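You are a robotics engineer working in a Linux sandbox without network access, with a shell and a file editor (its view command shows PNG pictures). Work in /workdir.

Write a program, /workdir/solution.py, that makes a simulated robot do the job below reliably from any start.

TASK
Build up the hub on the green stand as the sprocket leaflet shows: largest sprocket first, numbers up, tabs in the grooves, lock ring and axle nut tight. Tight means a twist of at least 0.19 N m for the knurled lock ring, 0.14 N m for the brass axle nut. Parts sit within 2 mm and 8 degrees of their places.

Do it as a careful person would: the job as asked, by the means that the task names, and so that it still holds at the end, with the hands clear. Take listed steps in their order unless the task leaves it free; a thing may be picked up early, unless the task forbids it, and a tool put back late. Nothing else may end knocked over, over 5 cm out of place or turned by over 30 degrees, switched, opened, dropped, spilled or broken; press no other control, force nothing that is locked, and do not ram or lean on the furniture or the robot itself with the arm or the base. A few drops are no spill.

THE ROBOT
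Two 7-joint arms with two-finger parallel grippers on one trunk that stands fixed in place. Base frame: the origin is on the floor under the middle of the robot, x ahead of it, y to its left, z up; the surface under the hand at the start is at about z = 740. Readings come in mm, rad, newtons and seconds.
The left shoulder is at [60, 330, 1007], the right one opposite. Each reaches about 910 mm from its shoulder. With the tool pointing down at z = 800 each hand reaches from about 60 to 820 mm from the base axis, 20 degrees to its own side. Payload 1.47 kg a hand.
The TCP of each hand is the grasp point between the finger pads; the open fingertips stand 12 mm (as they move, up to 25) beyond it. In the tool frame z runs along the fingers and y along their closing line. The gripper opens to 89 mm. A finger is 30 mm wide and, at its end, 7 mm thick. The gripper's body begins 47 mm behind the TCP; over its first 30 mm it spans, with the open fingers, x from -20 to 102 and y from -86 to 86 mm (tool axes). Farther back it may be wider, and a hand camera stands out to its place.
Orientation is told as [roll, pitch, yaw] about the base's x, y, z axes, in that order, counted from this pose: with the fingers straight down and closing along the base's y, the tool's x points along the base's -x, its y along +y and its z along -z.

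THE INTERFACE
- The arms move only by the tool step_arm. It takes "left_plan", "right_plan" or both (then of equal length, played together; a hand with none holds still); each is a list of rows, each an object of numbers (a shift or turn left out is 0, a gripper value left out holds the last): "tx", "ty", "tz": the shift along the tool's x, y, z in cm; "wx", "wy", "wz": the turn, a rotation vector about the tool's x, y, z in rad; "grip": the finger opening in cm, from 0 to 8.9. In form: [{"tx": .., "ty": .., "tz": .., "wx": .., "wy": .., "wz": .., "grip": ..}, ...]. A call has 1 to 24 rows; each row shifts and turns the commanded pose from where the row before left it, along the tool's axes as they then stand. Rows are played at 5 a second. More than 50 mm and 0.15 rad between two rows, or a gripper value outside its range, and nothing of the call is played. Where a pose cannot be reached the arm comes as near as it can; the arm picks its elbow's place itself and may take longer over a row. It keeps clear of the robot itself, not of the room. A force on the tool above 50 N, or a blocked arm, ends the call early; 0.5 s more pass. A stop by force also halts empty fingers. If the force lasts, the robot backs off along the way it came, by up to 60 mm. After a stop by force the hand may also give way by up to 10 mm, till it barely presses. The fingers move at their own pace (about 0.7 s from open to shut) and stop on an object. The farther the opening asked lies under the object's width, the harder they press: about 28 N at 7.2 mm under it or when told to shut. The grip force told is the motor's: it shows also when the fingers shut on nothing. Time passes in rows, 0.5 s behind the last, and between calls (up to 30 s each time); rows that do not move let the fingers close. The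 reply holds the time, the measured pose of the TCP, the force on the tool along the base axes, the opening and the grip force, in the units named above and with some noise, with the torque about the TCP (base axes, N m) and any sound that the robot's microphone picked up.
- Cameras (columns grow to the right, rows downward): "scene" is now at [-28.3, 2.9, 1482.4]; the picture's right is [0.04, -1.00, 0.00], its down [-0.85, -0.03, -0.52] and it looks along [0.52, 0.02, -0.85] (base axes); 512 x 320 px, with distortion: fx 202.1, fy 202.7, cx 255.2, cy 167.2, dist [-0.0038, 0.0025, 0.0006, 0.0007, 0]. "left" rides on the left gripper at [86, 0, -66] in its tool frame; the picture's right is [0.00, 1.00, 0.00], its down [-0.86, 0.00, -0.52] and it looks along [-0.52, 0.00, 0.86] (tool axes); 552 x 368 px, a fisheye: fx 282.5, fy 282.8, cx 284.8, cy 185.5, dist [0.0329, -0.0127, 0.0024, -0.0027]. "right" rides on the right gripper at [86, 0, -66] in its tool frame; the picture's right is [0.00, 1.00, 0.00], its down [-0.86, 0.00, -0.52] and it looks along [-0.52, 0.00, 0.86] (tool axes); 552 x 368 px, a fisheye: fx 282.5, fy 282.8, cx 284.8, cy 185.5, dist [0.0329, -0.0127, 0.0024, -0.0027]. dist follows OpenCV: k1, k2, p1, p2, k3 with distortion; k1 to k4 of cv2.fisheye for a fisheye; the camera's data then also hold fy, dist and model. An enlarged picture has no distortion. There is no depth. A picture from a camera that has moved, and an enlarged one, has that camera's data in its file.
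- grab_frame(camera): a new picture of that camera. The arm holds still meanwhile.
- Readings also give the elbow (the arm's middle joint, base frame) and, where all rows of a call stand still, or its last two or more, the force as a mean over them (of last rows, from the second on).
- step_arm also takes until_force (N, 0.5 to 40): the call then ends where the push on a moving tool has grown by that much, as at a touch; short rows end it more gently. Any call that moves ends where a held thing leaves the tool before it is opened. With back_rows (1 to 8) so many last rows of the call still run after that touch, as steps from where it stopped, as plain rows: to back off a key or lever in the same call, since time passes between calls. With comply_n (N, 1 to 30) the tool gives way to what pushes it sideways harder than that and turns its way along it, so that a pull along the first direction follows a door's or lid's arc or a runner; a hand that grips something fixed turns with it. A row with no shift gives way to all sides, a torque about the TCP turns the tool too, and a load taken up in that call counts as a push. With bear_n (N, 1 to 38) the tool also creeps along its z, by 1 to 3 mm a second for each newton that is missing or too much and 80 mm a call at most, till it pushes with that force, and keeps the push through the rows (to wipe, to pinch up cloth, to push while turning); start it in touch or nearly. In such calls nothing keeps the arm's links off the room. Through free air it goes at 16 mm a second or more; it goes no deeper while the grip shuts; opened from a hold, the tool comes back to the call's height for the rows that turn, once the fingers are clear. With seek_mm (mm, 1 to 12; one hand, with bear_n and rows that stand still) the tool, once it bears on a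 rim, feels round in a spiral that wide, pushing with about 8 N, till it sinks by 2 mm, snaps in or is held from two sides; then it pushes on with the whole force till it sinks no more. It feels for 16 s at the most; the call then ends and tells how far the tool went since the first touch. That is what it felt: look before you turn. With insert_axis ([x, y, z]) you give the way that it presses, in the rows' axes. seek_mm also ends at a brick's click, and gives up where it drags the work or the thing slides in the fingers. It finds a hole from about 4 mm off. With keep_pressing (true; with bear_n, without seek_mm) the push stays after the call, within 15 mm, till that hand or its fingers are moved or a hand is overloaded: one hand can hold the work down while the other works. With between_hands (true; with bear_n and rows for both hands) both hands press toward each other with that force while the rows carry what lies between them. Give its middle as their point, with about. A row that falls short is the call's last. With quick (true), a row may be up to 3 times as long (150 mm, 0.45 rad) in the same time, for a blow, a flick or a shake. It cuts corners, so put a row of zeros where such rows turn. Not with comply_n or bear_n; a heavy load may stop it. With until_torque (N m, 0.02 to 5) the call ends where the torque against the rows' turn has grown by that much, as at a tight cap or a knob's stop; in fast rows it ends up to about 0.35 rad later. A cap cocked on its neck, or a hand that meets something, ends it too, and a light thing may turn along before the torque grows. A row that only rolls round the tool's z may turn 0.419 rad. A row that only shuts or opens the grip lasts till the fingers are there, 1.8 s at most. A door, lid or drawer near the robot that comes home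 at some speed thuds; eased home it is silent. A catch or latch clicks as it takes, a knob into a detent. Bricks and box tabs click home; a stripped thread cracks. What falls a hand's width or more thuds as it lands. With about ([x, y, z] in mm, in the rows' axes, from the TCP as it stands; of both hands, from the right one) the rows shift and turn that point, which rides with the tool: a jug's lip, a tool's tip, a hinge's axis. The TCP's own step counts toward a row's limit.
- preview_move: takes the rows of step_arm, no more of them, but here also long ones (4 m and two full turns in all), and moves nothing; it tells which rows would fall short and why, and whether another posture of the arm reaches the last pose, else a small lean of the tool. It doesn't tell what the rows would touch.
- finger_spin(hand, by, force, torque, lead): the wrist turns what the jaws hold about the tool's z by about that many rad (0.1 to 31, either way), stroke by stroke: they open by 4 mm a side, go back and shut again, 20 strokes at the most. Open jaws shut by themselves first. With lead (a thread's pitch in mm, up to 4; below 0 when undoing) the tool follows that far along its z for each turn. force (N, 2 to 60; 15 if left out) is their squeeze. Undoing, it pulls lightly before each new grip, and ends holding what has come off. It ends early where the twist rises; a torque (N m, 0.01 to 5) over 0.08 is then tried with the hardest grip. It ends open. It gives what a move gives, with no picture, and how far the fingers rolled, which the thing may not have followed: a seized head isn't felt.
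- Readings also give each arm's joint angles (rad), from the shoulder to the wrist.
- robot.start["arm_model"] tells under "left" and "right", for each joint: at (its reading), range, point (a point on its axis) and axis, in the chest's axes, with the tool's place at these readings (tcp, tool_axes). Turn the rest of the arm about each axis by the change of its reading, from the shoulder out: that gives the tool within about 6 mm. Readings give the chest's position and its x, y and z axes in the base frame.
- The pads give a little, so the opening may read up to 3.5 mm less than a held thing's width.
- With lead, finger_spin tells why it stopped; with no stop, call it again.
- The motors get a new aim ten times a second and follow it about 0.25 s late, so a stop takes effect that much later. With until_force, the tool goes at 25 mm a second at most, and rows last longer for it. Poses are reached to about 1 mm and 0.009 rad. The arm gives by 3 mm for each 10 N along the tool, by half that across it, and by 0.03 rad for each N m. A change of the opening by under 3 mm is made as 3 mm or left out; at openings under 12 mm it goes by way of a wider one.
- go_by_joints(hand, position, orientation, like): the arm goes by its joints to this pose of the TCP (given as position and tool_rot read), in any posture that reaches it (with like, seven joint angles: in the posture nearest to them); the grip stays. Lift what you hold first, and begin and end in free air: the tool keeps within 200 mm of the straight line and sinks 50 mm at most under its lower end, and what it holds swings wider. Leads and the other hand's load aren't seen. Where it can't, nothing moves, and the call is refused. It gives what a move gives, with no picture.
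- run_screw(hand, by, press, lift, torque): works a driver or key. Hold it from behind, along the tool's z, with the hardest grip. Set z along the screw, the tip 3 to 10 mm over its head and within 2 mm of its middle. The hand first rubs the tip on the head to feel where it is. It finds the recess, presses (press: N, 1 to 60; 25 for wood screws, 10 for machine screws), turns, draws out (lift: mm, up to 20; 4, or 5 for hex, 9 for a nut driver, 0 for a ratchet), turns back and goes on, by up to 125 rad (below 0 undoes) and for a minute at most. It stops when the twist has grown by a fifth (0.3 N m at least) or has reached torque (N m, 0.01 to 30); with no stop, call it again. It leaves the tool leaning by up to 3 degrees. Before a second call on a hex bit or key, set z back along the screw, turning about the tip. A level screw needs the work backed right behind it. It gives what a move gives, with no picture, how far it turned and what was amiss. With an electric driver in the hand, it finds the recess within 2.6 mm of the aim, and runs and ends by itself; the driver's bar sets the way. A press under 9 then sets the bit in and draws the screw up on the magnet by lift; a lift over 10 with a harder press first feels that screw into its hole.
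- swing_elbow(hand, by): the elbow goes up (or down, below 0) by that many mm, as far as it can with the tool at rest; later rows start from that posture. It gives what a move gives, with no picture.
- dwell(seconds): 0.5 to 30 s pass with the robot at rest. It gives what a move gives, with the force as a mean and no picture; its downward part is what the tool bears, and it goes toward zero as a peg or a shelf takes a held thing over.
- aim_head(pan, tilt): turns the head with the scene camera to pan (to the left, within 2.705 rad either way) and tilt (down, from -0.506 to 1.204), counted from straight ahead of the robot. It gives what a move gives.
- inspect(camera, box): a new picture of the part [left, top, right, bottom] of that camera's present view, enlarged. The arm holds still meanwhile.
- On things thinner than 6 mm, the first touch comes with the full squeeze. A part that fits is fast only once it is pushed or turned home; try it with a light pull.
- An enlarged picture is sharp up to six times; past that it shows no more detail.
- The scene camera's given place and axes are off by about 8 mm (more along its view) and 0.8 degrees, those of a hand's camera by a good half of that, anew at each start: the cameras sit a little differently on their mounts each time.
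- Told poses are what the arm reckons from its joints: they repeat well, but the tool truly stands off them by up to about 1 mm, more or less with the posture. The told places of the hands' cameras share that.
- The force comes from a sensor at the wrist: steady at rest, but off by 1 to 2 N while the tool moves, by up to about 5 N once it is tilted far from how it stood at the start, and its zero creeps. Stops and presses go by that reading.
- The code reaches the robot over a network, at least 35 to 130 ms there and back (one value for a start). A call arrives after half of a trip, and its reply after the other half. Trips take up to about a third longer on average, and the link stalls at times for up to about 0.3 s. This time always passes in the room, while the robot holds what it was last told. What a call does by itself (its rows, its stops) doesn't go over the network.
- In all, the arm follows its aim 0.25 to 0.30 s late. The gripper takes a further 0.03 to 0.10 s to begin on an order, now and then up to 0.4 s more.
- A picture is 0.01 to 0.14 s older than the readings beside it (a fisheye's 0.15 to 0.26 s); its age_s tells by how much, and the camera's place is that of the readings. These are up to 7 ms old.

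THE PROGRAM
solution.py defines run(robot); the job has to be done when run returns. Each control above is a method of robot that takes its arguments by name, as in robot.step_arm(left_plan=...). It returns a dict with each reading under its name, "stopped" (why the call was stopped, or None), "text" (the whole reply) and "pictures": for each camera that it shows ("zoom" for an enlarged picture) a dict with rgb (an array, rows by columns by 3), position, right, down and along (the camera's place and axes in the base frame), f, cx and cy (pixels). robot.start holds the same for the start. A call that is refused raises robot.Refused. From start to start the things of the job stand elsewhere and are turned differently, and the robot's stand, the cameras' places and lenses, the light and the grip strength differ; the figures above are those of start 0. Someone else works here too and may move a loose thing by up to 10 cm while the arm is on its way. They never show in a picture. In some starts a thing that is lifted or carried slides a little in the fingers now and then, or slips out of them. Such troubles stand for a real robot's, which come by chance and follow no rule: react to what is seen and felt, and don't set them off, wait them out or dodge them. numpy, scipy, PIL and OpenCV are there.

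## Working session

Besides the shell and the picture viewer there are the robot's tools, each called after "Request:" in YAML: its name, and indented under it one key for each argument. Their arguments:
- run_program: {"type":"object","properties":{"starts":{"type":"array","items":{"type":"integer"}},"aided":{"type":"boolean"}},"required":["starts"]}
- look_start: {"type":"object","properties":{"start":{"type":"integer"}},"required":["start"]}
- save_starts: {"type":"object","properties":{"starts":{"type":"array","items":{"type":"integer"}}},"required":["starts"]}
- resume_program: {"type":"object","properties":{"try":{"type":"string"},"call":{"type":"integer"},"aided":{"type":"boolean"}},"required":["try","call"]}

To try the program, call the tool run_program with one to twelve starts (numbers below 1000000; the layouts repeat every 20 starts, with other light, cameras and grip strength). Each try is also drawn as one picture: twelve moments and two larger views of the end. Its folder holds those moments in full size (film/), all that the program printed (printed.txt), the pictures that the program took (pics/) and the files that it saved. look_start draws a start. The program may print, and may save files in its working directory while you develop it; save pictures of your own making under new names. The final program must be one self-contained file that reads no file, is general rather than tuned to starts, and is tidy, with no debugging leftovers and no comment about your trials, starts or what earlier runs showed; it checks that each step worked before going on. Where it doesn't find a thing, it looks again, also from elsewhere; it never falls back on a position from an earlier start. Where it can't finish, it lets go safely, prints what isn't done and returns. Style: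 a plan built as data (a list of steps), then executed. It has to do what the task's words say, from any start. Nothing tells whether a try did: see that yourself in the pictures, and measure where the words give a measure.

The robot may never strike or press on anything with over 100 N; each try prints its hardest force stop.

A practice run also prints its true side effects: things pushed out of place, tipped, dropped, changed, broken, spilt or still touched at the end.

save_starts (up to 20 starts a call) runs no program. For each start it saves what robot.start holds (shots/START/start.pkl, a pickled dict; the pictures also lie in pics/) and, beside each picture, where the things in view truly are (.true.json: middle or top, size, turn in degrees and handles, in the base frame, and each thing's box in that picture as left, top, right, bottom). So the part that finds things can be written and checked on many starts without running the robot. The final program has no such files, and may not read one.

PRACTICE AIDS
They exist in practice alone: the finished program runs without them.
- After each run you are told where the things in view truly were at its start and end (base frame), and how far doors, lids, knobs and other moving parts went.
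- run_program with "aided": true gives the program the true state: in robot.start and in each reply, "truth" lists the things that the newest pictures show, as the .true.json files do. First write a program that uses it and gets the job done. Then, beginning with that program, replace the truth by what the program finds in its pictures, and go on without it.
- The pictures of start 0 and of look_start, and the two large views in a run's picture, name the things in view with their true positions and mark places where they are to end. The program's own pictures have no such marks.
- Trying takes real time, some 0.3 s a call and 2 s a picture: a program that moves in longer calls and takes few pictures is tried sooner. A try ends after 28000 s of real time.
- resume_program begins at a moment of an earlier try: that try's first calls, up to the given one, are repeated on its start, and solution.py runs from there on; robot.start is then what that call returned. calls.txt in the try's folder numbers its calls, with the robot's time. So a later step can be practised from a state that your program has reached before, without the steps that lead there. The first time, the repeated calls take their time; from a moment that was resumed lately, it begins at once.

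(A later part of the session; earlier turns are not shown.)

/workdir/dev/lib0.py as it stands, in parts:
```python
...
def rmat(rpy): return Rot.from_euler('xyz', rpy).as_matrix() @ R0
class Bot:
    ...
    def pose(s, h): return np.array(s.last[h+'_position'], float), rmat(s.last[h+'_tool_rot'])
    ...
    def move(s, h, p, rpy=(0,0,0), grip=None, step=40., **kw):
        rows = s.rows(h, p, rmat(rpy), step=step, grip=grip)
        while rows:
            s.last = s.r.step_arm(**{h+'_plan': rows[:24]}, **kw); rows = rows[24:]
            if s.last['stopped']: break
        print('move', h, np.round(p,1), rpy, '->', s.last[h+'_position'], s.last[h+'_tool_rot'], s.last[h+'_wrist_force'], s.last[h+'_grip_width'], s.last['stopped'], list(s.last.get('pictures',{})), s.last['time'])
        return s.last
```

Request:
run_program:
  starts: [0]
  aided: true

```text
start 0: the program ran to its end; ended at 6 s after 11 calls; force stops 0; side effects: none; picture: runs/003_start0/film.png
truly, at the start (base frame, mm): spoke guard middle [518.0, 270.0, 762.0], turned -90.0 degrees; twenty-eight-tooth sprocket middle [522.0, 120.0, 762.0], turned -90.0 degrees; spacer ring middle [302.0, 181.0, 760.0], turned -90.0 degrees; twenty-four-tooth sprocket middle [525.0, -340.0, 762.0], turned -90.0 degrees; spacer ring middle [308.0, 111.0, 760.0], turned -90.0 degrees; twenty-one-tooth sprocket middle [360.0, 265.0, 762.0], turned -90.0 degrees; spacer ring middle [308.0, 41.0, 760.0], turned -90.0 degrees; nineteen-tooth sprocket middle [535.0, -210.0, 762.0], turned -90.0 degrees; spacer ring middle [308.0, -123.0, 760.0], turned -90.0 degrees; seventeen-tooth sprocket middle [395.0, 139.0, 762.0], turned -90.0 degrees; spacer ring middle [315.0, -191.0, 760.0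], turned -90.0 degrees; fifteen-tooth sprocket middle [435.0, -191.0, 762.0], turned -90.0 degrees; spacer ring middle [318.0, -259.0, 760.0], turned -90.0 degrees; thirteen-tooth sprocket middle [312.0, -41.0, 762.0], turned -90.0 degrees; spacer ring middle [330.0, -327.0, 760.0], turned -90.0 degrees; twelve-tooth sprocket middle [418.0, -286.0, 762.0], turned -90.0 degrees
truly, at the end (base frame, mm): spoke guard middle [518.0, 270.0, 762.0], turned -90.0 degrees; twenty-eight-tooth sprocket middle [522.0, 120.0, 762.0], turned -90.0 degrees; spacer ring middle [302.0, 181.0, 760.0], turned -90.0 degrees; twenty-four-tooth sprocket middle [525.0, -340.0, 762.0], turned -90.0 degrees; spacer ring middle [308.0, 111.0, 760.0], turned -90.0 degrees; twenty-one-tooth sprocket middle [360.0, 265.0, 762.0], turned -90.0 degrees; spacer ring middle [308.0, 41.0, 760.0], turned -90.0 degrees; nineteen-tooth sprocket middle [535.0, -210.0, 762.0], turned -90.0 degrees; spacer ring middle [308.0, -123.0, 760.0], turned -90.0 degrees; seventeen-tooth sprocket middle [395.0, 139.0, 762.0], turned -90.0 degrees; spacer ring middle [315.0, -191.0, 760.0], turned -90.0 degrees; fifteen-tooth sprocket middle [435.0, -191.0, 762.0], turned -90.0 degrees; spacer ring middle [318.0, -259.0, 760.0], turned -90.0 degrees; thirteen-tooth sprocket middle [312.0, -41.0, 762.0], turned -90.0 degrees; spacer ring middle [330.0, -327.0, 760.0], turned -90.0 degrees; twelve-tooth sprocket middle [418.0, -286.0, 762.0], turned -90.0 degrees
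ist_force: [0.1, 0.6, 0.5]
right_torque: [-0.09, 0.02, 0.01]
right_grip_width: 88.8
right_finger_force: 0.1
right_joint angles: [0.911, -1.068, -0.84, 2.34, -0.712, 1.653, -2.798]
right_elbow: [-56.0, -543.9, 1179.0]
right joints allow a turn about the tool's z of: [6.283, -0.873]
chest position: [0.2, 0.3, 1006.9]
chest axes: [[1.0, 0.0, 0.0], [0.0, 1.0, -0.0001], [0.0, 0.0001, 1.0]]
head pan, tilt: [0.04, 1.021]
move left [ 350  400 1020] (0, 0, 0) -> [349.8, 399.7, 1020.7] [-0.003, -0.003, 0.0] [-0.2, 0.2, 0.3] 88.8 None [] 3.7
taken
3.77 times; it has an f, cx and cy of its own
{'position': array([ -28.4,    3. , 1482.4]), 'right': array([ 3.970e-02, -9.992e-01,  1.000e-04]), 'down': array([-0.8523, -0.0339, -0.522 ]), 'along': array([ 0.5216,  0.0207, -0.8529]), 'f': 761.2, 'cx': -44.6, 'cy': 422.1, 'age_s': 0.043, 'rgb': (320, 512, 3)}
7.98 times; it has an f, cx and cy of its own
{'position': array([ -28.3,    2.9, 1482.4]), 'right': array([ 0.0397, -0.9992,  0.    ]), 'down': array([-0.8523, -0.0339, -0.522 ]), 'along': array([ 0.5216,  0.0207, -0.8529]), 'f': 1613.5, 'cx': -201.9, 'cy': 855.0, 'age_s': 0.046, 'rgb': (320, 512, 3)}
8.00 times; it has an f, cx and cy of its own
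{'position': array([ -28.3,    2.9, 1482.4]), 'right': array([ 0.0397, -0.9992,  0.    ]), 'down': array([-0.8523, -0.0338, -0.522 ]), 'along': array([ 0.5216,  0.0207, -0.8529]), 'f': 1617.0, 'cx': -602.7, 'cy': 856.9, 'age_s': 0.049, 'rgb': (320, 512, 3)}
8.02 times; it has an f, cx and cy of its own
{'position': array([ -28.3,    2.9, 1482.4]), 'right': array([ 0.0397, -0.9992,  0.    ]), 'down': array([-0.8523, -0.0338, -0.522 ]), 'along': array([ 0.5216,  0.0207, -0.8529]), 'f': 1620.3, 'cx': -187.6, 'cy': 561.6, 'age_s': 0.042, 'rgb': (320, 512, 3)}
8.00 times; it has an f, cx and cy of its own
{'position': array([ -28.3,    2.9, 1482.4]), 'right': array([ 0.0397, -0.9992,  0.    ]), 'down': array([-0.8523, -0.0338, -0.522 ]), 'along': array([ 0.5216,  0.0207, -0.8529]), 'f': 1617.0, 'cx': -586.6, 'cy': 561.1, 'age_s': 0.035, 'rgb': (320, 512, 3)}
5.83 times; it has an f, cx and cy of its own
{'position': array([ -28.3,    2.9, 1482.4]), 'right': array([ 0.0396, -0.9992,  0.    ]), 'down': array([-0.8523, -0.0338, -0.522 ]), 'along': array([ 0.5216,  0.0207, -0.8529]), 'f': 1178.0, 'cx': 169.7, 'cy': 216.4, 'age_s': 0.028, 'rgb': (320, 512, 3)}
move right [ 520 -260 1000] (0, -0.3, 0) -> [520.3, -260.4, 1001.0] [-0.003, -0.297, -0.002] [1.0, -0.1, 0.1] 88.8 None [] 6.1
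```

```bash
cd /workdir; ls runs/003_start0 runs/003_start0/pics; cat runs/003_start0/calls.txt; head -20 runs/003_start0/printed.txt; cat > dev/mont.py <<'EOF'
import sys
from PIL import Image
def mont(files, out, cols=3, scale=1.0):
    ims=[Image.open(f).convert('RGB') for f in files]
    ims=[i.resize((int(i.width*scale),int(i.height*scale)),Image.LANCZOS) for i in ims]
    w=max(i.width for i in ims);h=max(i.height for i in ims)
    W=Image.new('RGB',(w*cols,h*((len(ims)+cols-1)//cols)))
    for k,i in enumerate(ims): W.paste(i,((k%cols)*w,(k//cols)*h))
    W.save(out)
if __name__=='__main__':
    mont(sys.argv[4:], sys.argv[1], int(sys.argv[2]), float(sys.argv[3]))
EOF
python3 dev/mont.py pics/m.png 2 1.8 runs/003_start0/pics/*zoom*.png
```

```text
runs/003_start0:
calls.txt
film
film.png
pics
printed.txt
solution.py

runs/003_start0/pics:
000_left.json
000_left.png
000_right.json
000_right.png
000_scene.json
000_scene.png
003_scene.json
003_scene.png
004_zoom.json
004_zoom.png
005_zoom.json
005_zoom.png
006_zoom.json
006_zoom.png
007_zoom.json
007_zoom.png
008_zoom.json
008_zoom.png
009_zoom.json
009_zoom.png
011_right.json
011_right.png
1 1.9 s step_arm
2 3.7 s step_arm
3 3.8 s grab_frame
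4 3.8 s inspect
5 3.9 s inspect
6 4.0 s inspect
7 4.0 s inspect
8 4.1 s inspect
9 4.1 s inspect
10 6.1 s step_arm
11 6.2 s grab_frame
move right [ 350 -450 1020] (0, 0, 0) -> [349.2, -450.9, 1019.7] [0.004, -0.002, 0.0] [0.1, 0.6, 0.5] 88.8 None [] 1.9
time: 1.9
left_position: [447.8, 223.9, 1018.0]
left_tool_rot: [-0.002, 0.0, 0.0]
left_wrist_force: [-0.4, 0.2, 0.3]
left_torque: [-0.02, -0.06, 0.0]
left_grip_width: 88.8
left_finger_force: 0.1
left_joint angles: [1.319, -0.442, -0.894, 2.145, -0.351, 1.3, -2.567]
left_elbow: [76.1, 433.1, 1286.0]
right_position: [349.2, -450.9, 1019.7]
right_tool_rot: [0.004, -0.002, 0.0]
right_wrist_force: [0.1, 0.6, 0.5]
right_torque: [-0.09, 0.02, 0.01]
right_grip_width: 88.8
right_finger_force: 0.1
right_joint angles: [0.911, -1.068, -0.84, 2.34, -0.712, 1.653, -2.798]
right_elbow: [-56.0, -543.9, 1179.0]
right joints allow a turn about the tool's z of: [6.283, -0.873]
chest position: [0.2, 0.3, 1006.9]
```

View /workdir/pics/m.png

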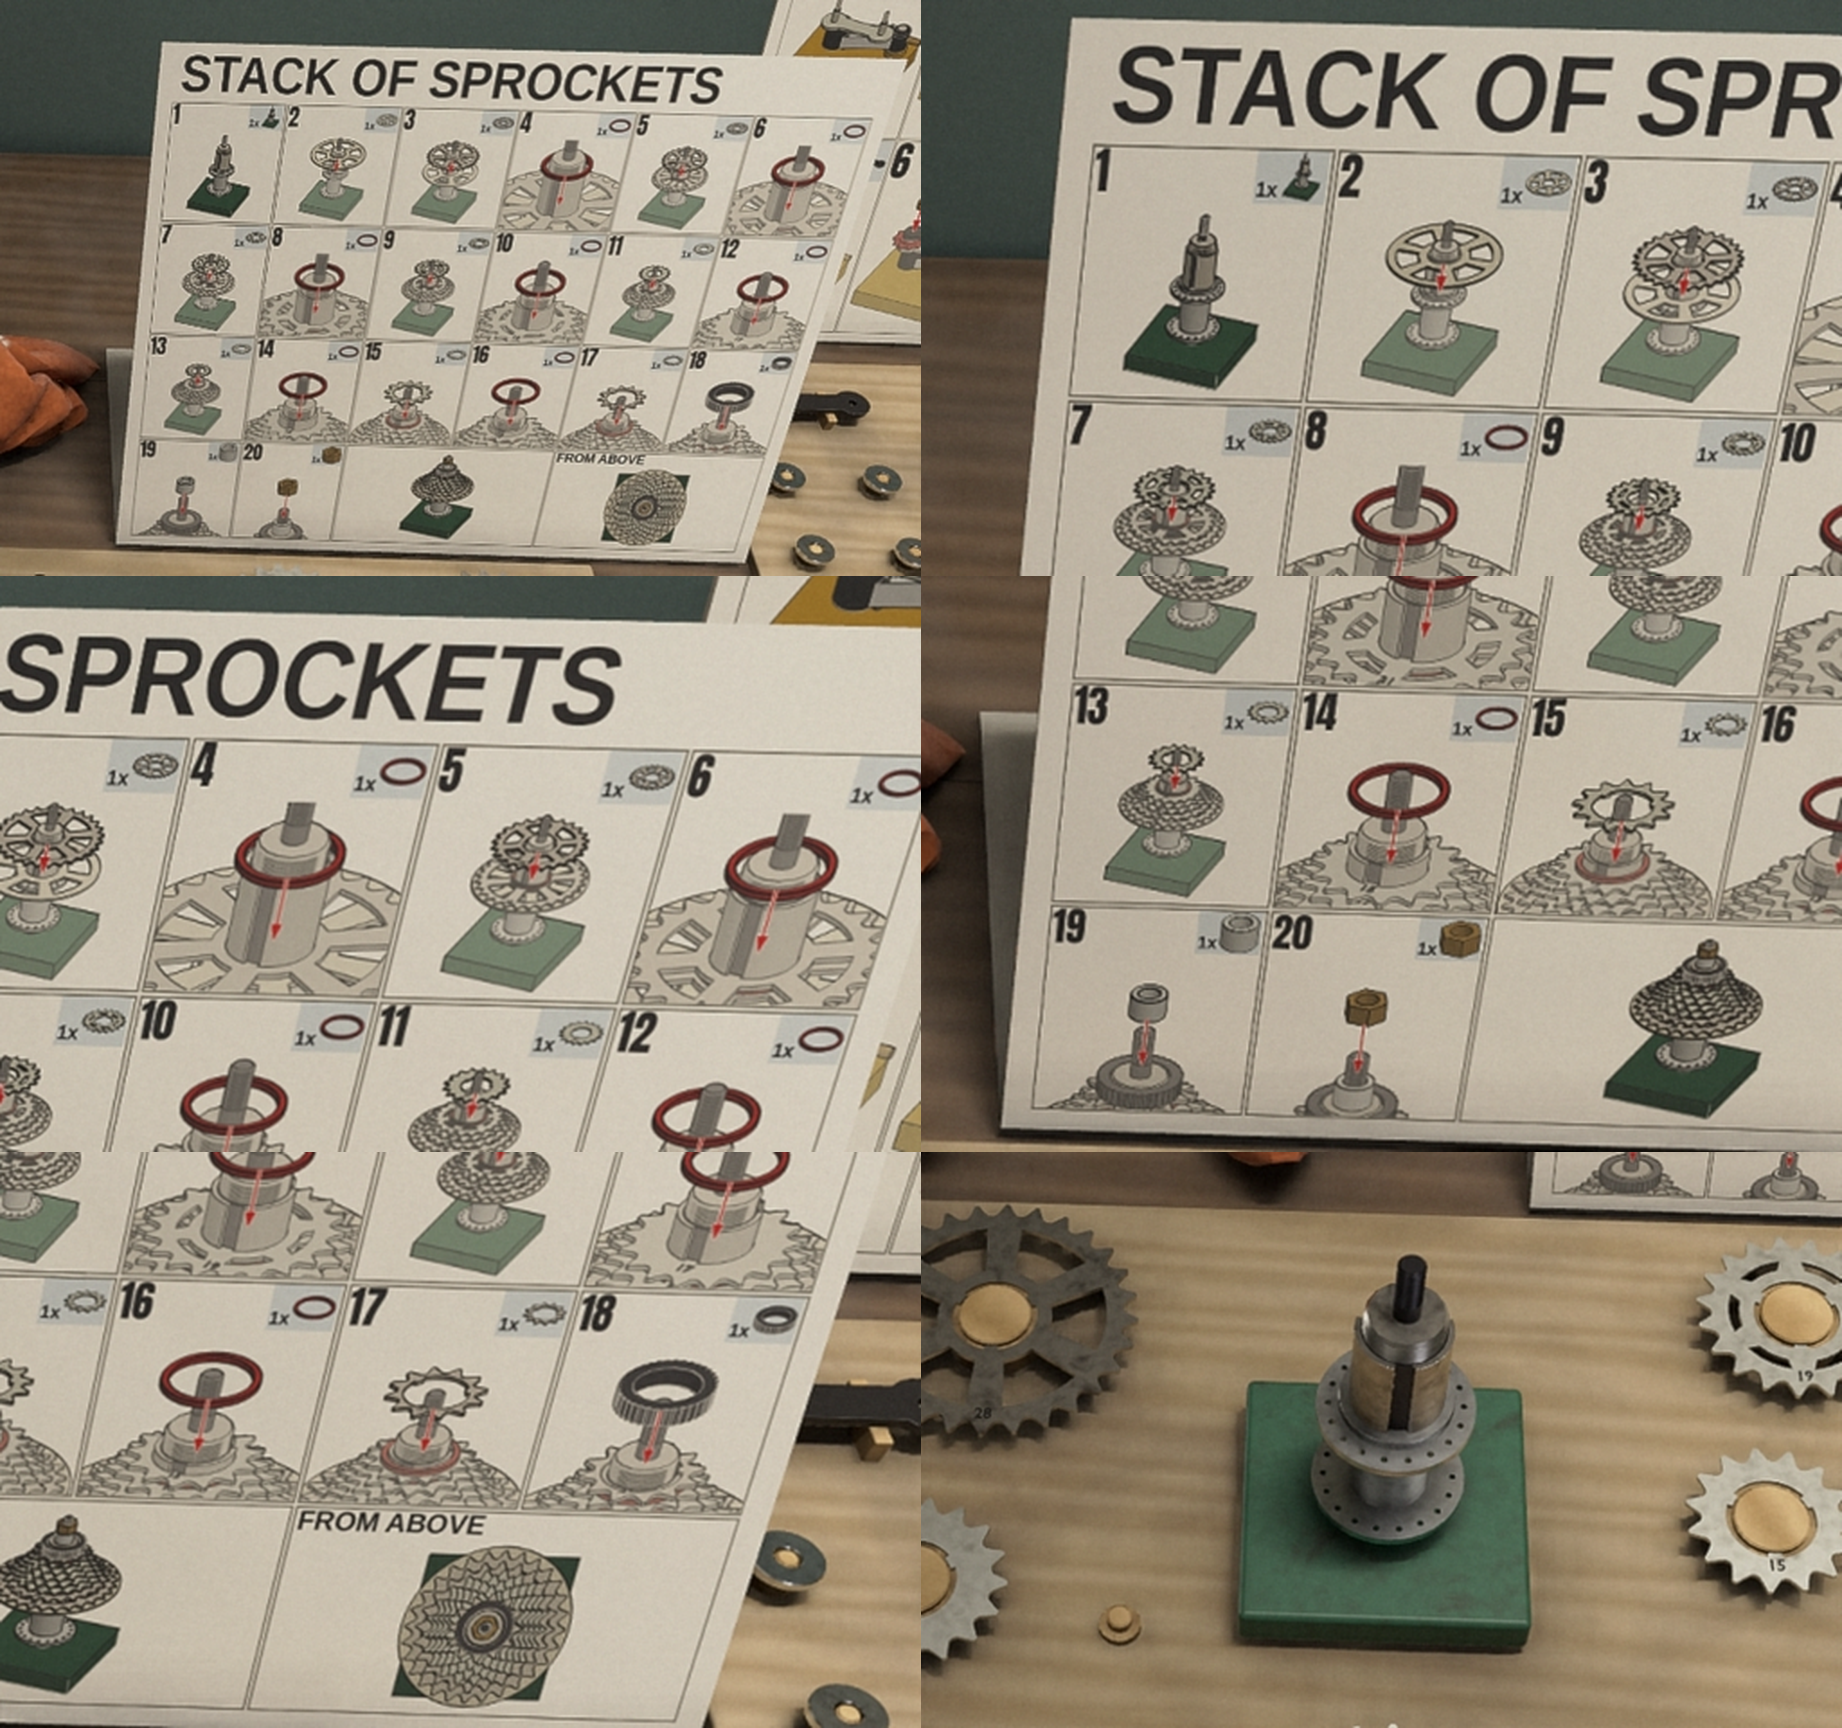

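```bash
cd /workdir; cat >> dev/lib0.py <<'EOF'
CAM_P = np.array([86., 0, -66]); 
def fproj(pic, P):
    d = np.asarray(P, float) - pic['position']
    x, y, z = d @ pic['right'], d @ pic['down'], d @ pic['along']
    if pic.get('model') == 'fisheye':
        r = np.hypot(x, y); th = np.arctan2(r, z); k = pic['dist']
        td = th*(1+k[0]*th**2+k[1]*th**4+k[2]*th**6+k[3]*th**8); s = td/np.maximum(r, 1e-9)
        return np.stack([pic['cx']+pic['f']*x*s, pic['cy']+pic['fy']*y*s], -1)
    return np.stack([pic['cx']+pic['f']*x/z, pic['cy']+pic.get('fy', pic['f'])*y/z], -1)
def campic(b, h):
    p, R = b.pose(h); s = b.r.start['pictures'][h]
    p0, Rs = np.array(b.r.start[h+'_position']), rmat(b.r.start[h+'_tool_rot'])
    T = R @ Rs.T
    d = {k: s[k] for k in ('f','fy','cx','cy','dist','model')}
    d.update(position=p + T @ (s['position']-p0), right=T@s['right'], down=T@s['down'], along=T@s['along'])
    return d
def zoom(b, h, P, rad, name=None):
    c = campic(b, h); uv = fproj(c, P); w = c['f']*rad/np.linalg.norm(np.array(P)-c['position'])
    box = [uv[0]-1.5*w, uv[1]-w, uv[0]+1.5*w, uv[1]+w]
    r = b.r.inspect(camera=h, box=[int(round(v)) for v in box])
    z = r['pictures']['zoom']
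    print('zoom', name, np.round(box), r['text'], {k: (v if k!='rgb' else v.shape) for k, v in z.items()})
    if name:
        z = dict(z); z['tcp'] = b.pose(h); pickle.dump(z, open(name+'.pkl', 'wb')); cv2.imwrite(name+'.png', z['rgb'][..., ::-1])
    return z
def look(b, h, P, dist, pitch=0.543, yaw=0., **kw):
    R = rmat((0, pitch, yaw)); al = R @ np.array([-0.517, 0, 0.856])
    return b.move(h, np.array(P) - al*dist - R @ CAM_P, (0, pitch, yaw), **kw)
EOF
cat > dev/e2.py <<'EOF'
def run(robot):
    b = Bot(robot)
    b.move('right', [350, -350, 1020])
    for n,P,rad in [('guard',[518,270,763],66),('s28',[522,120,763],63),('s21',[360,265,763],50),('s17',[395,139,763],42),('ring',[308,111,762],30),('peg',[395,55,750],40)]:
        look(b,'left',P,230); zoom(b,'left',P,rad,n)
    P=[445,-41,850]
    look(b,'left',P,230); zoom(b,'left',P,40,'hubtop')
    look(b,'left',P,230,pitch=0); zoom(b,'left',P,60,'hub31')
    robot.grab_frame(camera='left')
    b.move('left', [350, 350, 1020])
    for n,P,rad in [('s24',[525,-340,763],55),('s19',[535,-210,763],45),('s15',[435,-191,763],38),('s12',[418,-286,763],32),('s13',[312,-41,763],34),('lock',[425,-375,763],35),('nut',[330,-390,755],25)]:
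        look(b,'right',P,230); zoom(b,'right',P,rad,n)
    b.move('right', [350, -450, 1020])
    for box in ([160,120,270,190],[230,120,340,190],[160,165,270,235],[290,150,400,220]):
        r = robot.inspect(camera='scene', box=box)
EOF
cat dev/lib0.py dev/e2.py > solution.py
```

```text
(no output)
```

Request:
run_program:
  starts: [0]

```text
start 0: the program ran to its end; ended at 39 s after 38 calls; force stops 0; side effects: none; picture: runs/004_start0/film.png
truly, at the start (base frame, mm): spoke guard middle [518.0, 270.0, 762.0], turned -90.0 degrees; twenty-eight-tooth sprocket middle [522.0, 120.0, 762.0], turned -90.0 degrees; spacer ring middle [302.0, 181.0, 760.0], turned -90.0 degrees; twenty-four-tooth sprocket middle [525.0, -340.0, 762.0], turned -90.0 degrees; spacer ring middle [308.0, 111.0, 760.0], turned -90.0 degrees; twenty-one-tooth sprocket middle [360.0, 265.0, 762.0], turned -90.0 degrees; spacer ring middle [308.0, 41.0, 760.0], turned -90.0 degrees; nineteen-tooth sprocket middle [535.0, -210.0, 762.0], turned -90.0 degrees; spacer ring middle [308.0, -123.0, 760.0], turned -90.0 degrees; seventeen-tooth sprocket middle [395.0, 139.0, 762.0], turned -90.0 degrees; spacer ring middle [315.0, -191.0, 760.0], turned -90.0 degrees; fifteen-tooth sprocket middle [435.0, -191.0, 762.0], turned -90.0 degrees; spacer ring middle [318.0, -259.0, 760.0], turned -90.0 degrees; thirteen-tooth sprocket middle [312.0, -41.0, 762.0], turned -90.0 degrees; spacer ring middle [330.0, -327.0, 760.0], turned -90.0 degrees; twelve-tooth sprocket middle [418.0, -286.0, 762.0], turned -90.0 degrees
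truly, at the end (base frame, mm): spoke guard middle [518.0, 270.0, 762.0], turned -90.0 degrees; twenty-eight-tooth sprocket middle [522.0, 120.0, 762.0], turned -90.0 degrees; spacer ring middle [302.0, 181.0, 760.0], turned -90.0 degrees; twenty-four-tooth sprocket middle [525.0, -340.0, 762.0], turned -90.0 degrees; spacer ring middle [308.0, 111.0, 760.0], turned -90.0 degrees; twenty-one-tooth sprocket middle [360.0, 265.0, 762.0], turned -90.0 degrees; spacer ring middle [308.0, 41.0, 760.0], turned -90.0 degrees; nineteen-tooth sprocket middle [535.0, -210.0, 762.0], turned -90.0 degrees; spacer ring middle [308.0, -123.0, 760.0], turned -90.0 degrees; seventeen-tooth sprocket middle [395.0, 139.0, 762.0], turned -90.0 degrees; spacer ring middle [315.0, -191.0, 760.0], turned -90.0 degrees; fifteen-tooth sprocket middle [435.0, -191.0, 762.0], turned -90.0 degrees; spacer ring middle [318.0, -259.0, 760.0], turned -90.0 degrees; thirteen-tooth sprocket middle [312.0, -41.0, 762.0], turned -90.0 degrees; spacer ring middle [330.0, -327.0, 760.0], turned -90.0 degrees; twelve-tooth sprocket middle [418.0, -286.0, 762.0], turned -90.0 degrees
.8, 'cy': 273.9, 'age_s': 0.191, 'rgb': (552, 552, 3)}
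move right [ 474.5 -191.   892.1] (0, 0.543, 0.0) -> [474.1, -190.3, 892.1] [0.005, 0.541, 0.004] [0.2, 0.4, -0.2] 88.8 None [] 26.3
zoom s15 [213. 140. 353. 234.] 3.83 times; it has an f, cx and cy of its own {'position': array([ 433.6, -190.4,  992.5]), 'right': array([-0.002 ,  1.    ,  0.0031]), 'down': array([1.    , 0.002 , 0.0021]), 'along': array([ 0.0021,  0.0031, -1.    ]), 'f': 1082.4, 'cx': 283.1, 'cy': 269.7, 'age_s': 0.211, 'rgb': (552, 552, 3)}
move right [ 457.5 -286.   892.1] (0, 0.543, 0.0) -> [459.1, -284.4, 892.4] [-0.004, 0.55, -0.002] [-0.1, 0.4, -0.1] 88.8 None [] 28.3
zoom s12 [224. 147. 342. 225.] 4.59 times; it has an f, cx and cy of its own {'position': array([ 419.7, -283.5,  993.3]), 'right': array([-0.0019,  1.    , -0.0043]), 'down': array([ 1.    ,  0.0019, -0.0058]), 'along': array([-0.0058, -0.0044, -1.    ]), 'f': 1296.6, 'cx': 284.3, 'cy': 273.5, 'age_s': 0.192, 'rgb': (552, 552, 3)}
move right [351.5 -41.  892.1] (0, 0.543, 0.0) -> [351.7, -42.3, 891.2] [-0.002, 0.541, 0.0] [0.0, 0.5, 0.3] 88.8 None [] 31.1
zoom s13 [223. 144. 349. 228.] 4.29 times; it has an f, cx and cy of its own {'position': array([311.3, -42.1, 991.6]), 'right': array([-0.0032,  1.    , -0.0029]), 'down': array([1.    , 0.0032, 0.0016]), 'along': array([ 0.0016, -0.0029, -1.    ]), 'f': 1210.7, 'cx': 270.3, 'cy': 273.6, 'age_s': 0.194, 'rgb': (552, 552, 3)}
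move right [ 464.5 -375.   892.1] (0, 0.543, 0.0) -> [464.3, -374.2, 891.8] [0.0, 0.539, 0.0] [0.1, 0.3, 0.1] 88.8 None [] 34.3
zoom lock [219. 143. 348. 229.] 4.18 times; it has an f, cx and cy of its own {'position': array([ 423.5, -373.9,  992.2]), 'right': array([-2.8e-03,  1.0e+00, -7.0e-04]), 'down': array([1.    , 0.0028, 0.004 ]), 'along': array([ 4.e-03, -7.e-04, -1.e+00]), 'f': 1180.4, 'cx': 281.6, 'cy': 273.6, 'age_s': 0.218, 'rgb': (552, 552, 3)}
move right [ 369.5 -390.   884.1] (0, 0.543, 0.0) -> [368.9, -390.5, 884.1] [-0.002, 0.544, 0.0] [-0.1, 0.3, -0.1] 88.8 None [] 36.4
zoom nut [239. 157. 331. 218.] 5.93 times; it has an f, cx and cy of its own {'position': array([ 328.7, -390.2,  984.7]), 'right': array([-0.0021,  1.    , -0.0016]), 'down': array([ 1.0e+00,  2.1e-03, -7.0e-04]), 'along': array([-7.0e-04, -1.6e-03, -1.0e+00]), 'f': 1676.1, 'cx': 274.6, 'cy': 263.7, 'age_s': 0.203, 'rgb': (552, 552, 3)}
move right [ 350 -450 1020] (0, 0, 0) -> [350.1, -449.8, 1019.2] [0.003, 0.0, -0.004] [0.2, 0.3, -0.2] 88.8 None [] 38.6
```

```bash
cd /workdir; ls runs/004_start0 runs/004_start0/pics | head -80; ls; cd runs/004_start0/; python3 ../../dev/mont.py ../../pics/m.png 4 0.9 $(ls pics/*zoom*.png | head -15)
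```

```text
runs/004_start0:
calls.txt
film
film.png
guard.pkl
guard.png
hub31.pkl
hub31.png
hubtop.pkl
hubtop.png
lock.pkl
lock.png
nut.pkl
nut.png
peg.pkl
peg.png
pics
printed.txt
ring.pkl
ring.png
s12.pkl
s12.png
s13.pkl
s13.png
s15.pkl
s15.png
s17.pkl
s17.png
s19.pkl
s19.png
s21.pkl
s21.png
s24.pkl
s24.png
s28.pkl
s28.png
solution.py

runs/004_start0/pics:
000_left.json
000_left.png
000_right.json
000_right.png
000_scene.json
000_scene.png
003_zoom.json
003_zoom.png
006_zoom.json
006_zoom.png
008_zoom.json
008_zoom.png
010_zoom.json
010_zoom.png
013_zoom.json
013_zoom.png
015_zoom.json
015_zoom.png
017_zoom.json
017_zoom.png
020_zoom.json
020_zoom.png
021_left.json
021_left.png
025_zoom.json
025_zoom.png
027_zoom.json
027_zoom.png
029_zoom.json
029_zoom.png
031_zoom.json
031_zoom.png
034_zoom.json
034_zoom.png
036_zoom.json
036_zoom.png
039_zoom.json
039_zoom.png
041_zoom.json
041_zoom.png
042_zoom.json
dev
pics
runs
shots
solution.py
start0
```

View /workdir/pics/m.png

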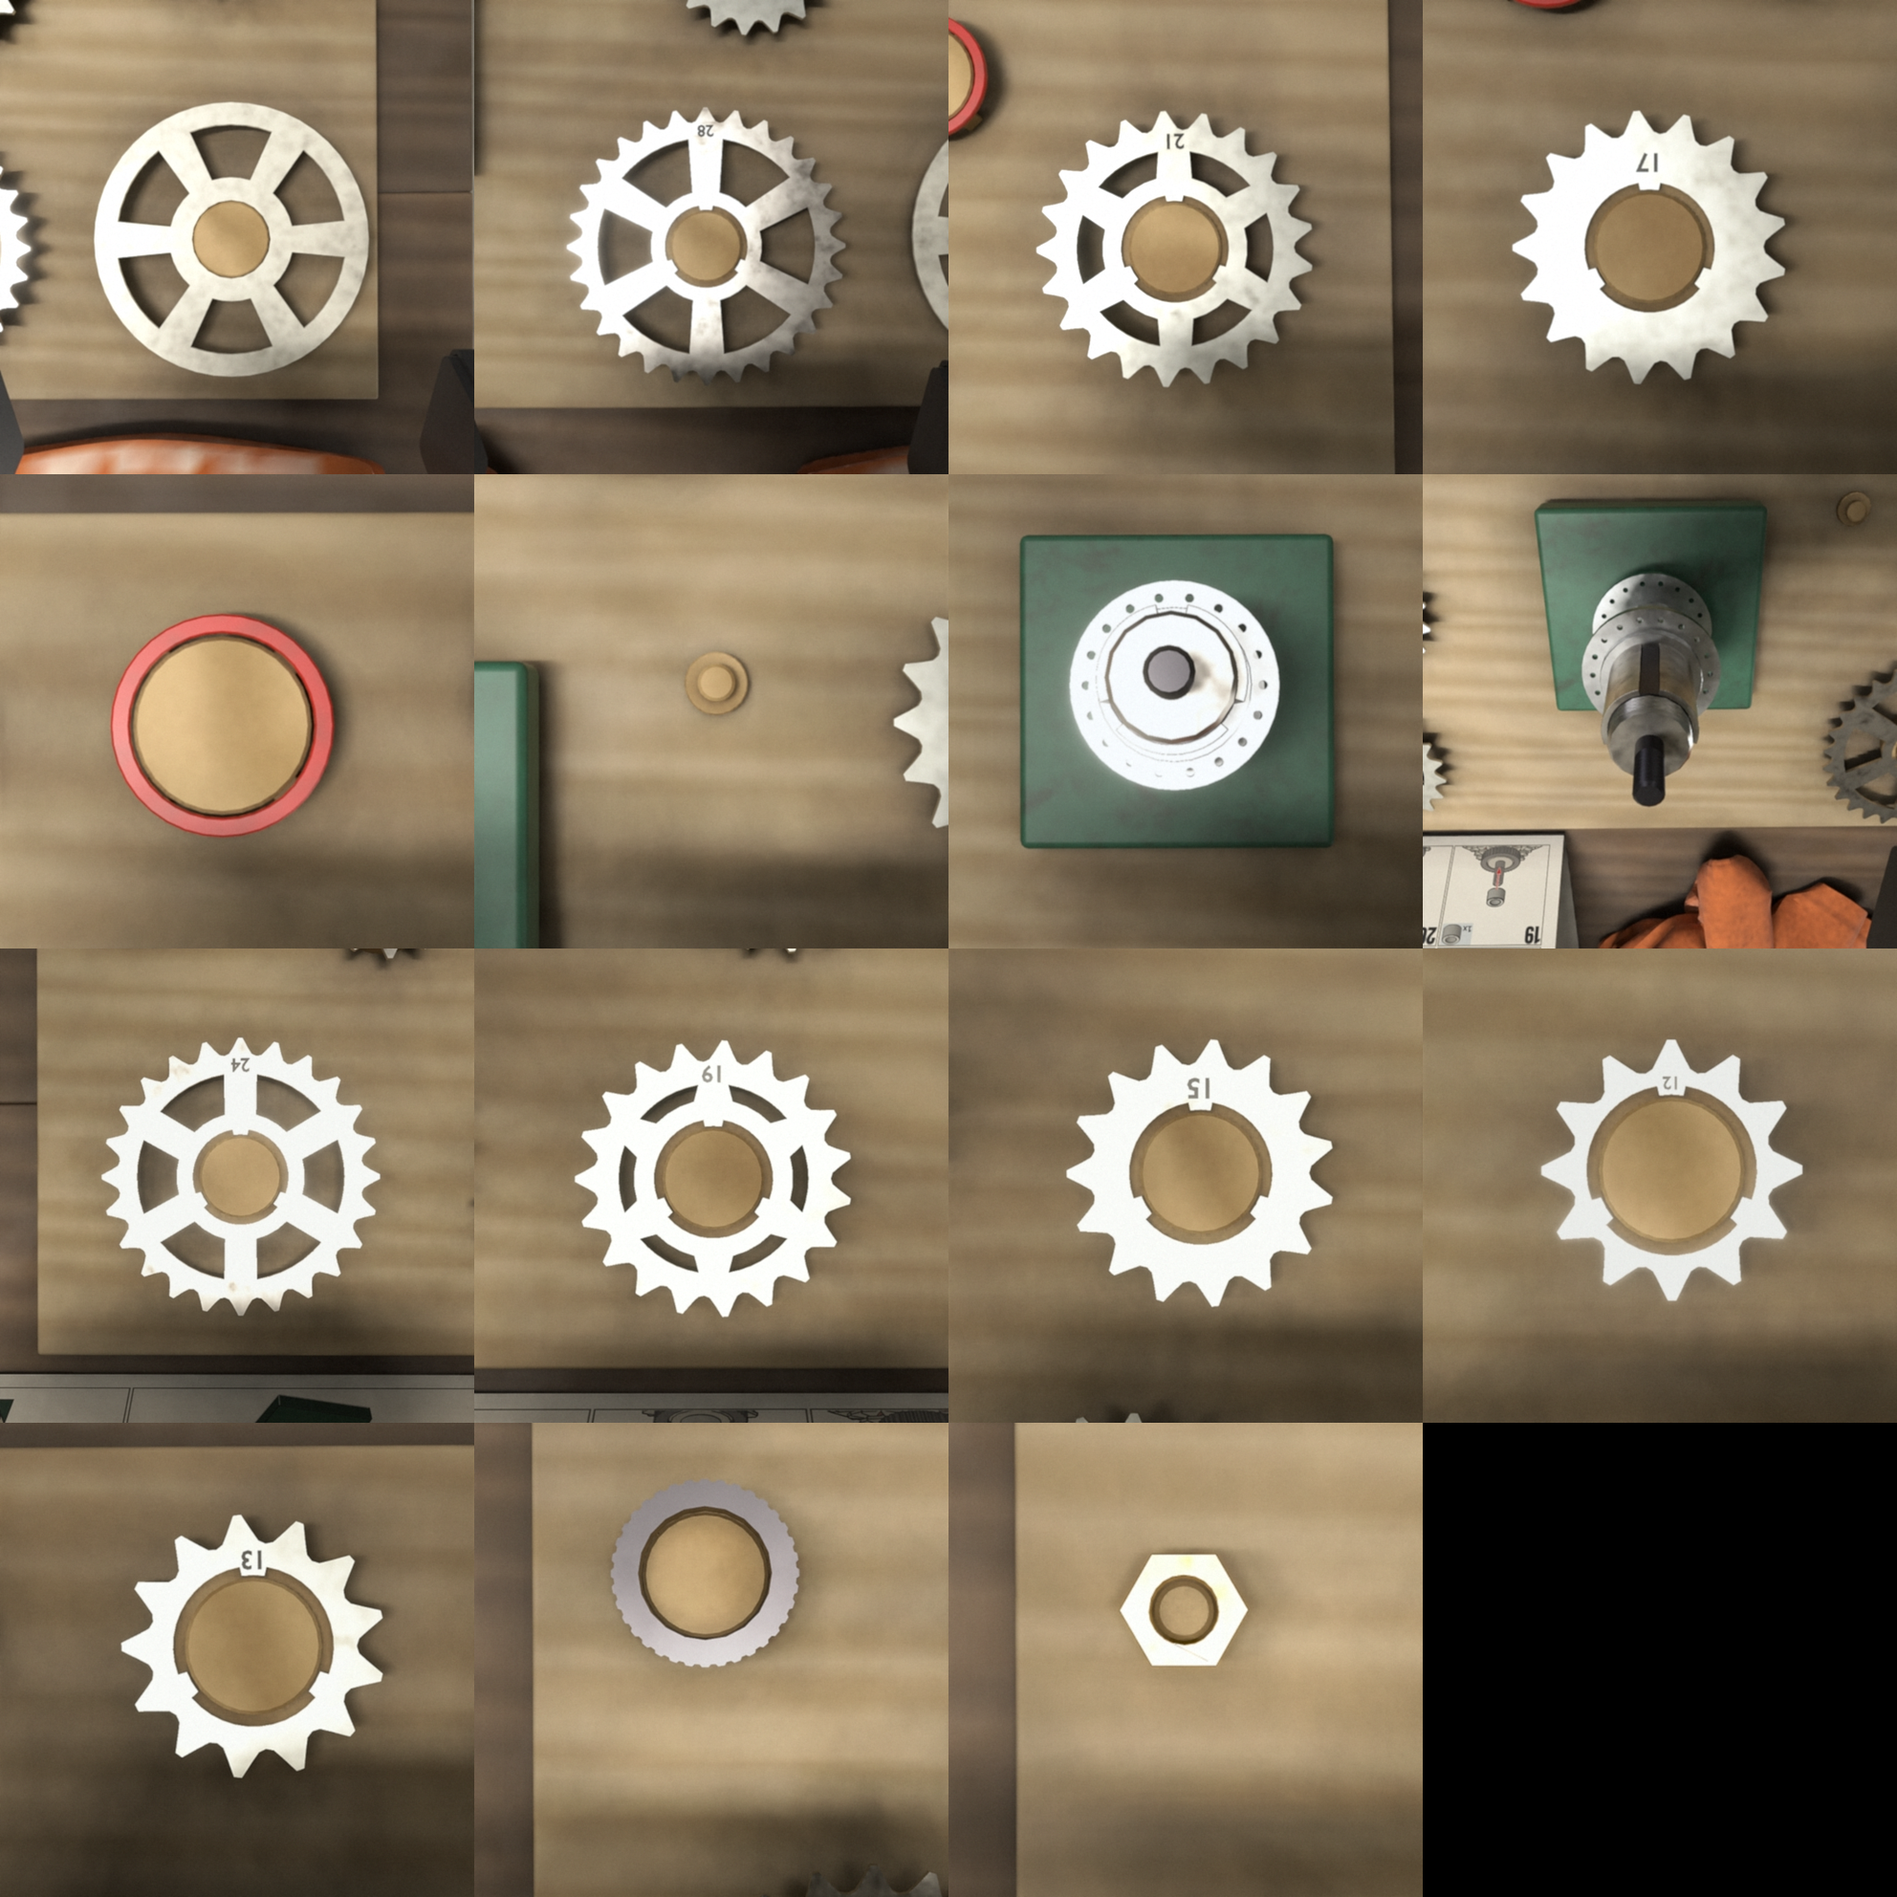

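```bash
cd /workdir/runs/004_start0/; python3 ../../dev/mont.py ../../pics/m.png 2 1.8 $(ls pics/*zoom*.png | tail -4); cut -c1-200 printed.txt | grep move; cat calls.txt | tr '\n' ';'
```

```text
move right [ 350 -350 1020] (0, 0, 0) -> [349.4, -350.3, 1020.2] [0.0, -0.001, 0.0] [0.4, 0.4, 0.0] 88.8 None [] 1.7
move left [557.5 270.  892.1] (0, 0.543, 0.0) -> [557.0, 269.9, 891.4] [0.0, 0.543, 0.002] [-0.9, -0.4, -0.9] 88.8 None [] 3.9
move left [561.5 120.  892.1] (0, 0.543, 0.0) -> [562.3, 120.8, 892.5] [0.003, 0.541, 0.004] [-0.1, 0.6, -0.1] 88.8 None [] 5.4
move left [399.5 265.  892.1] (0, 0.543, 0.0) -> [400.1, 264.5, 892.7] [-0.003, 0.548, -0.009] [-0.3, -0.3, 0.0] 88.8 None [] 8.0
move left [434.5 139.  892.1] (0, 0.543, 0.0) -> [433.8, 140.6, 891.1] [-0.004, 0.539, 0.0] [-0.5, -0.4, 0.0] 88.8 None [] 10.2
move left [347.5 111.  891.1] (0, 0.543, 0.0) -> [348.1, 110.4, 891.1] [0.005, 0.543, 0.005] [-0.6, -0.3, -0.1] 88.8 None [] 12.2
move left [434.5  55.  879.1] (0, 0.543, 0.0) -> [434.5, 54.5, 879.3] [-0.003, 0.543, 0.0] [-0.4, -0.1, 0.1] 88.8 None [] 14.2
move left [484.5 -41.  979.1] (0, 0.543, 0.0) -> [483.7, -41.1, 979.5] [-0.002, 0.541, 0.0] [-0.3, -0.1, 0.4] 88.8 None [] 15.6
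move left [412.1 -41.  980.9] (0, 0, 0.0) -> [412.0, -40.7, 980.8] [0.002, 0.002, -0.005] [-0.2, 0.0, 0.0] 88.8 None [] 17.2
move left [ 350  350 1020] (0, 0, 0) -> [350.1, 348.9, 1021.0] [0.005, 0.0, 0.002] [-0.2, -0.1, 0.4] 88.8 None [] 20.7
move right [ 564.5 -340.   892.1] (0, 0.543, 0.0) -> [564.1, -341.2, 891.5] [-0.005, 0.543, -0.002] [0.2, 0.4, 0.0] 88.8 None [] 23.5
move right [ 574.5 -210.   892.1] (0, 0.543, 0.0) -> [574.7, -210.6, 892.9] [0.002, 0.541, -0.002] [0.1, -0.2, -0.1] 88.8 None [] 24.9
move right [ 474.5 -191.   892.1] (0, 0.543, 0.0) -> [474.1, -190.3, 892.1] [0.005, 0.541, 0.004] [0.2, 0.4, -0.2] 88.8 None [] 26.3
move right [ 457.5 -286.   892.1] (0, 0.543, 0.0) -> [459.1, -284.4, 892.4] [-0.004, 0.55, -0.002] [-0.1, 0.4, -0.1] 88.8 None [] 28.3
move right [351.5 -41.  892.1] (0, 0.543, 0.0) -> [351.7, -42.3, 891.2] [-0.002, 0.541, 0.0] [0.0, 0.5, 0.3] 88.8 None [] 31.1
move right [ 464.5 -375.   892.1] (0, 0.543, 0.0) -> [464.3, -374.2, 891.8] [0.0, 0.539, 0.0] [0.1, 0.3, 0.1] 88.8 None [] 34.3
move right [ 369.5 -390.   884.1] (0, 0.543, 0.0) -> [368.9, -390.5, 884.1] [-0.002, 0.544, 0.0] [-0.1, 0.3, -0.1] 88.8 None [] 36.4
move right [ 350 -450 1020] (0, 0, 0) -> [350.1, -449.8, 1019.2] [0.003, 0.0, -0.004] [0.2, 0.3, -0.2] 88.8 None [] 38.6
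1 1.7 s step_arm;2 3.9 s step_arm;3 4.0 s inspect;4 5.4 s step_arm;5 5.5 s inspect;6 8.0 s step_arm;7 8.0 s inspect;8 10.2 s step_arm;9 10.2 s inspect;10 12.2 s step_arm;11 12.2 s inspect;12 14.2 s step_arm;13 14.2 s inspect;14 15.6 s step_arm;15 15.7 s inspect;16 17.2 s step_arm;17 17.3 s inspect;18 17.4 s grab_frame;19 20.7 s step_arm;20 23.5 s step_arm;21 23.5 s inspect;22 24.9 s step_arm;23 24.9 s inspect;24 26.3 s step_arm;25 26.3 s inspect;26 28.3 s step_arm;27 28.4 s inspect;28 31.1 s step_arm;29 31.2 s inspect;30 34.3 s step_arm;31 34.4 s inspect;32 36.4 s step_arm;33 36.5 s inspect;34 38.6 s step_arm;35 38.7 s inspect;36 38.7 s inspect;37 38.8 s inspect;38 38.8 s inspect;
```

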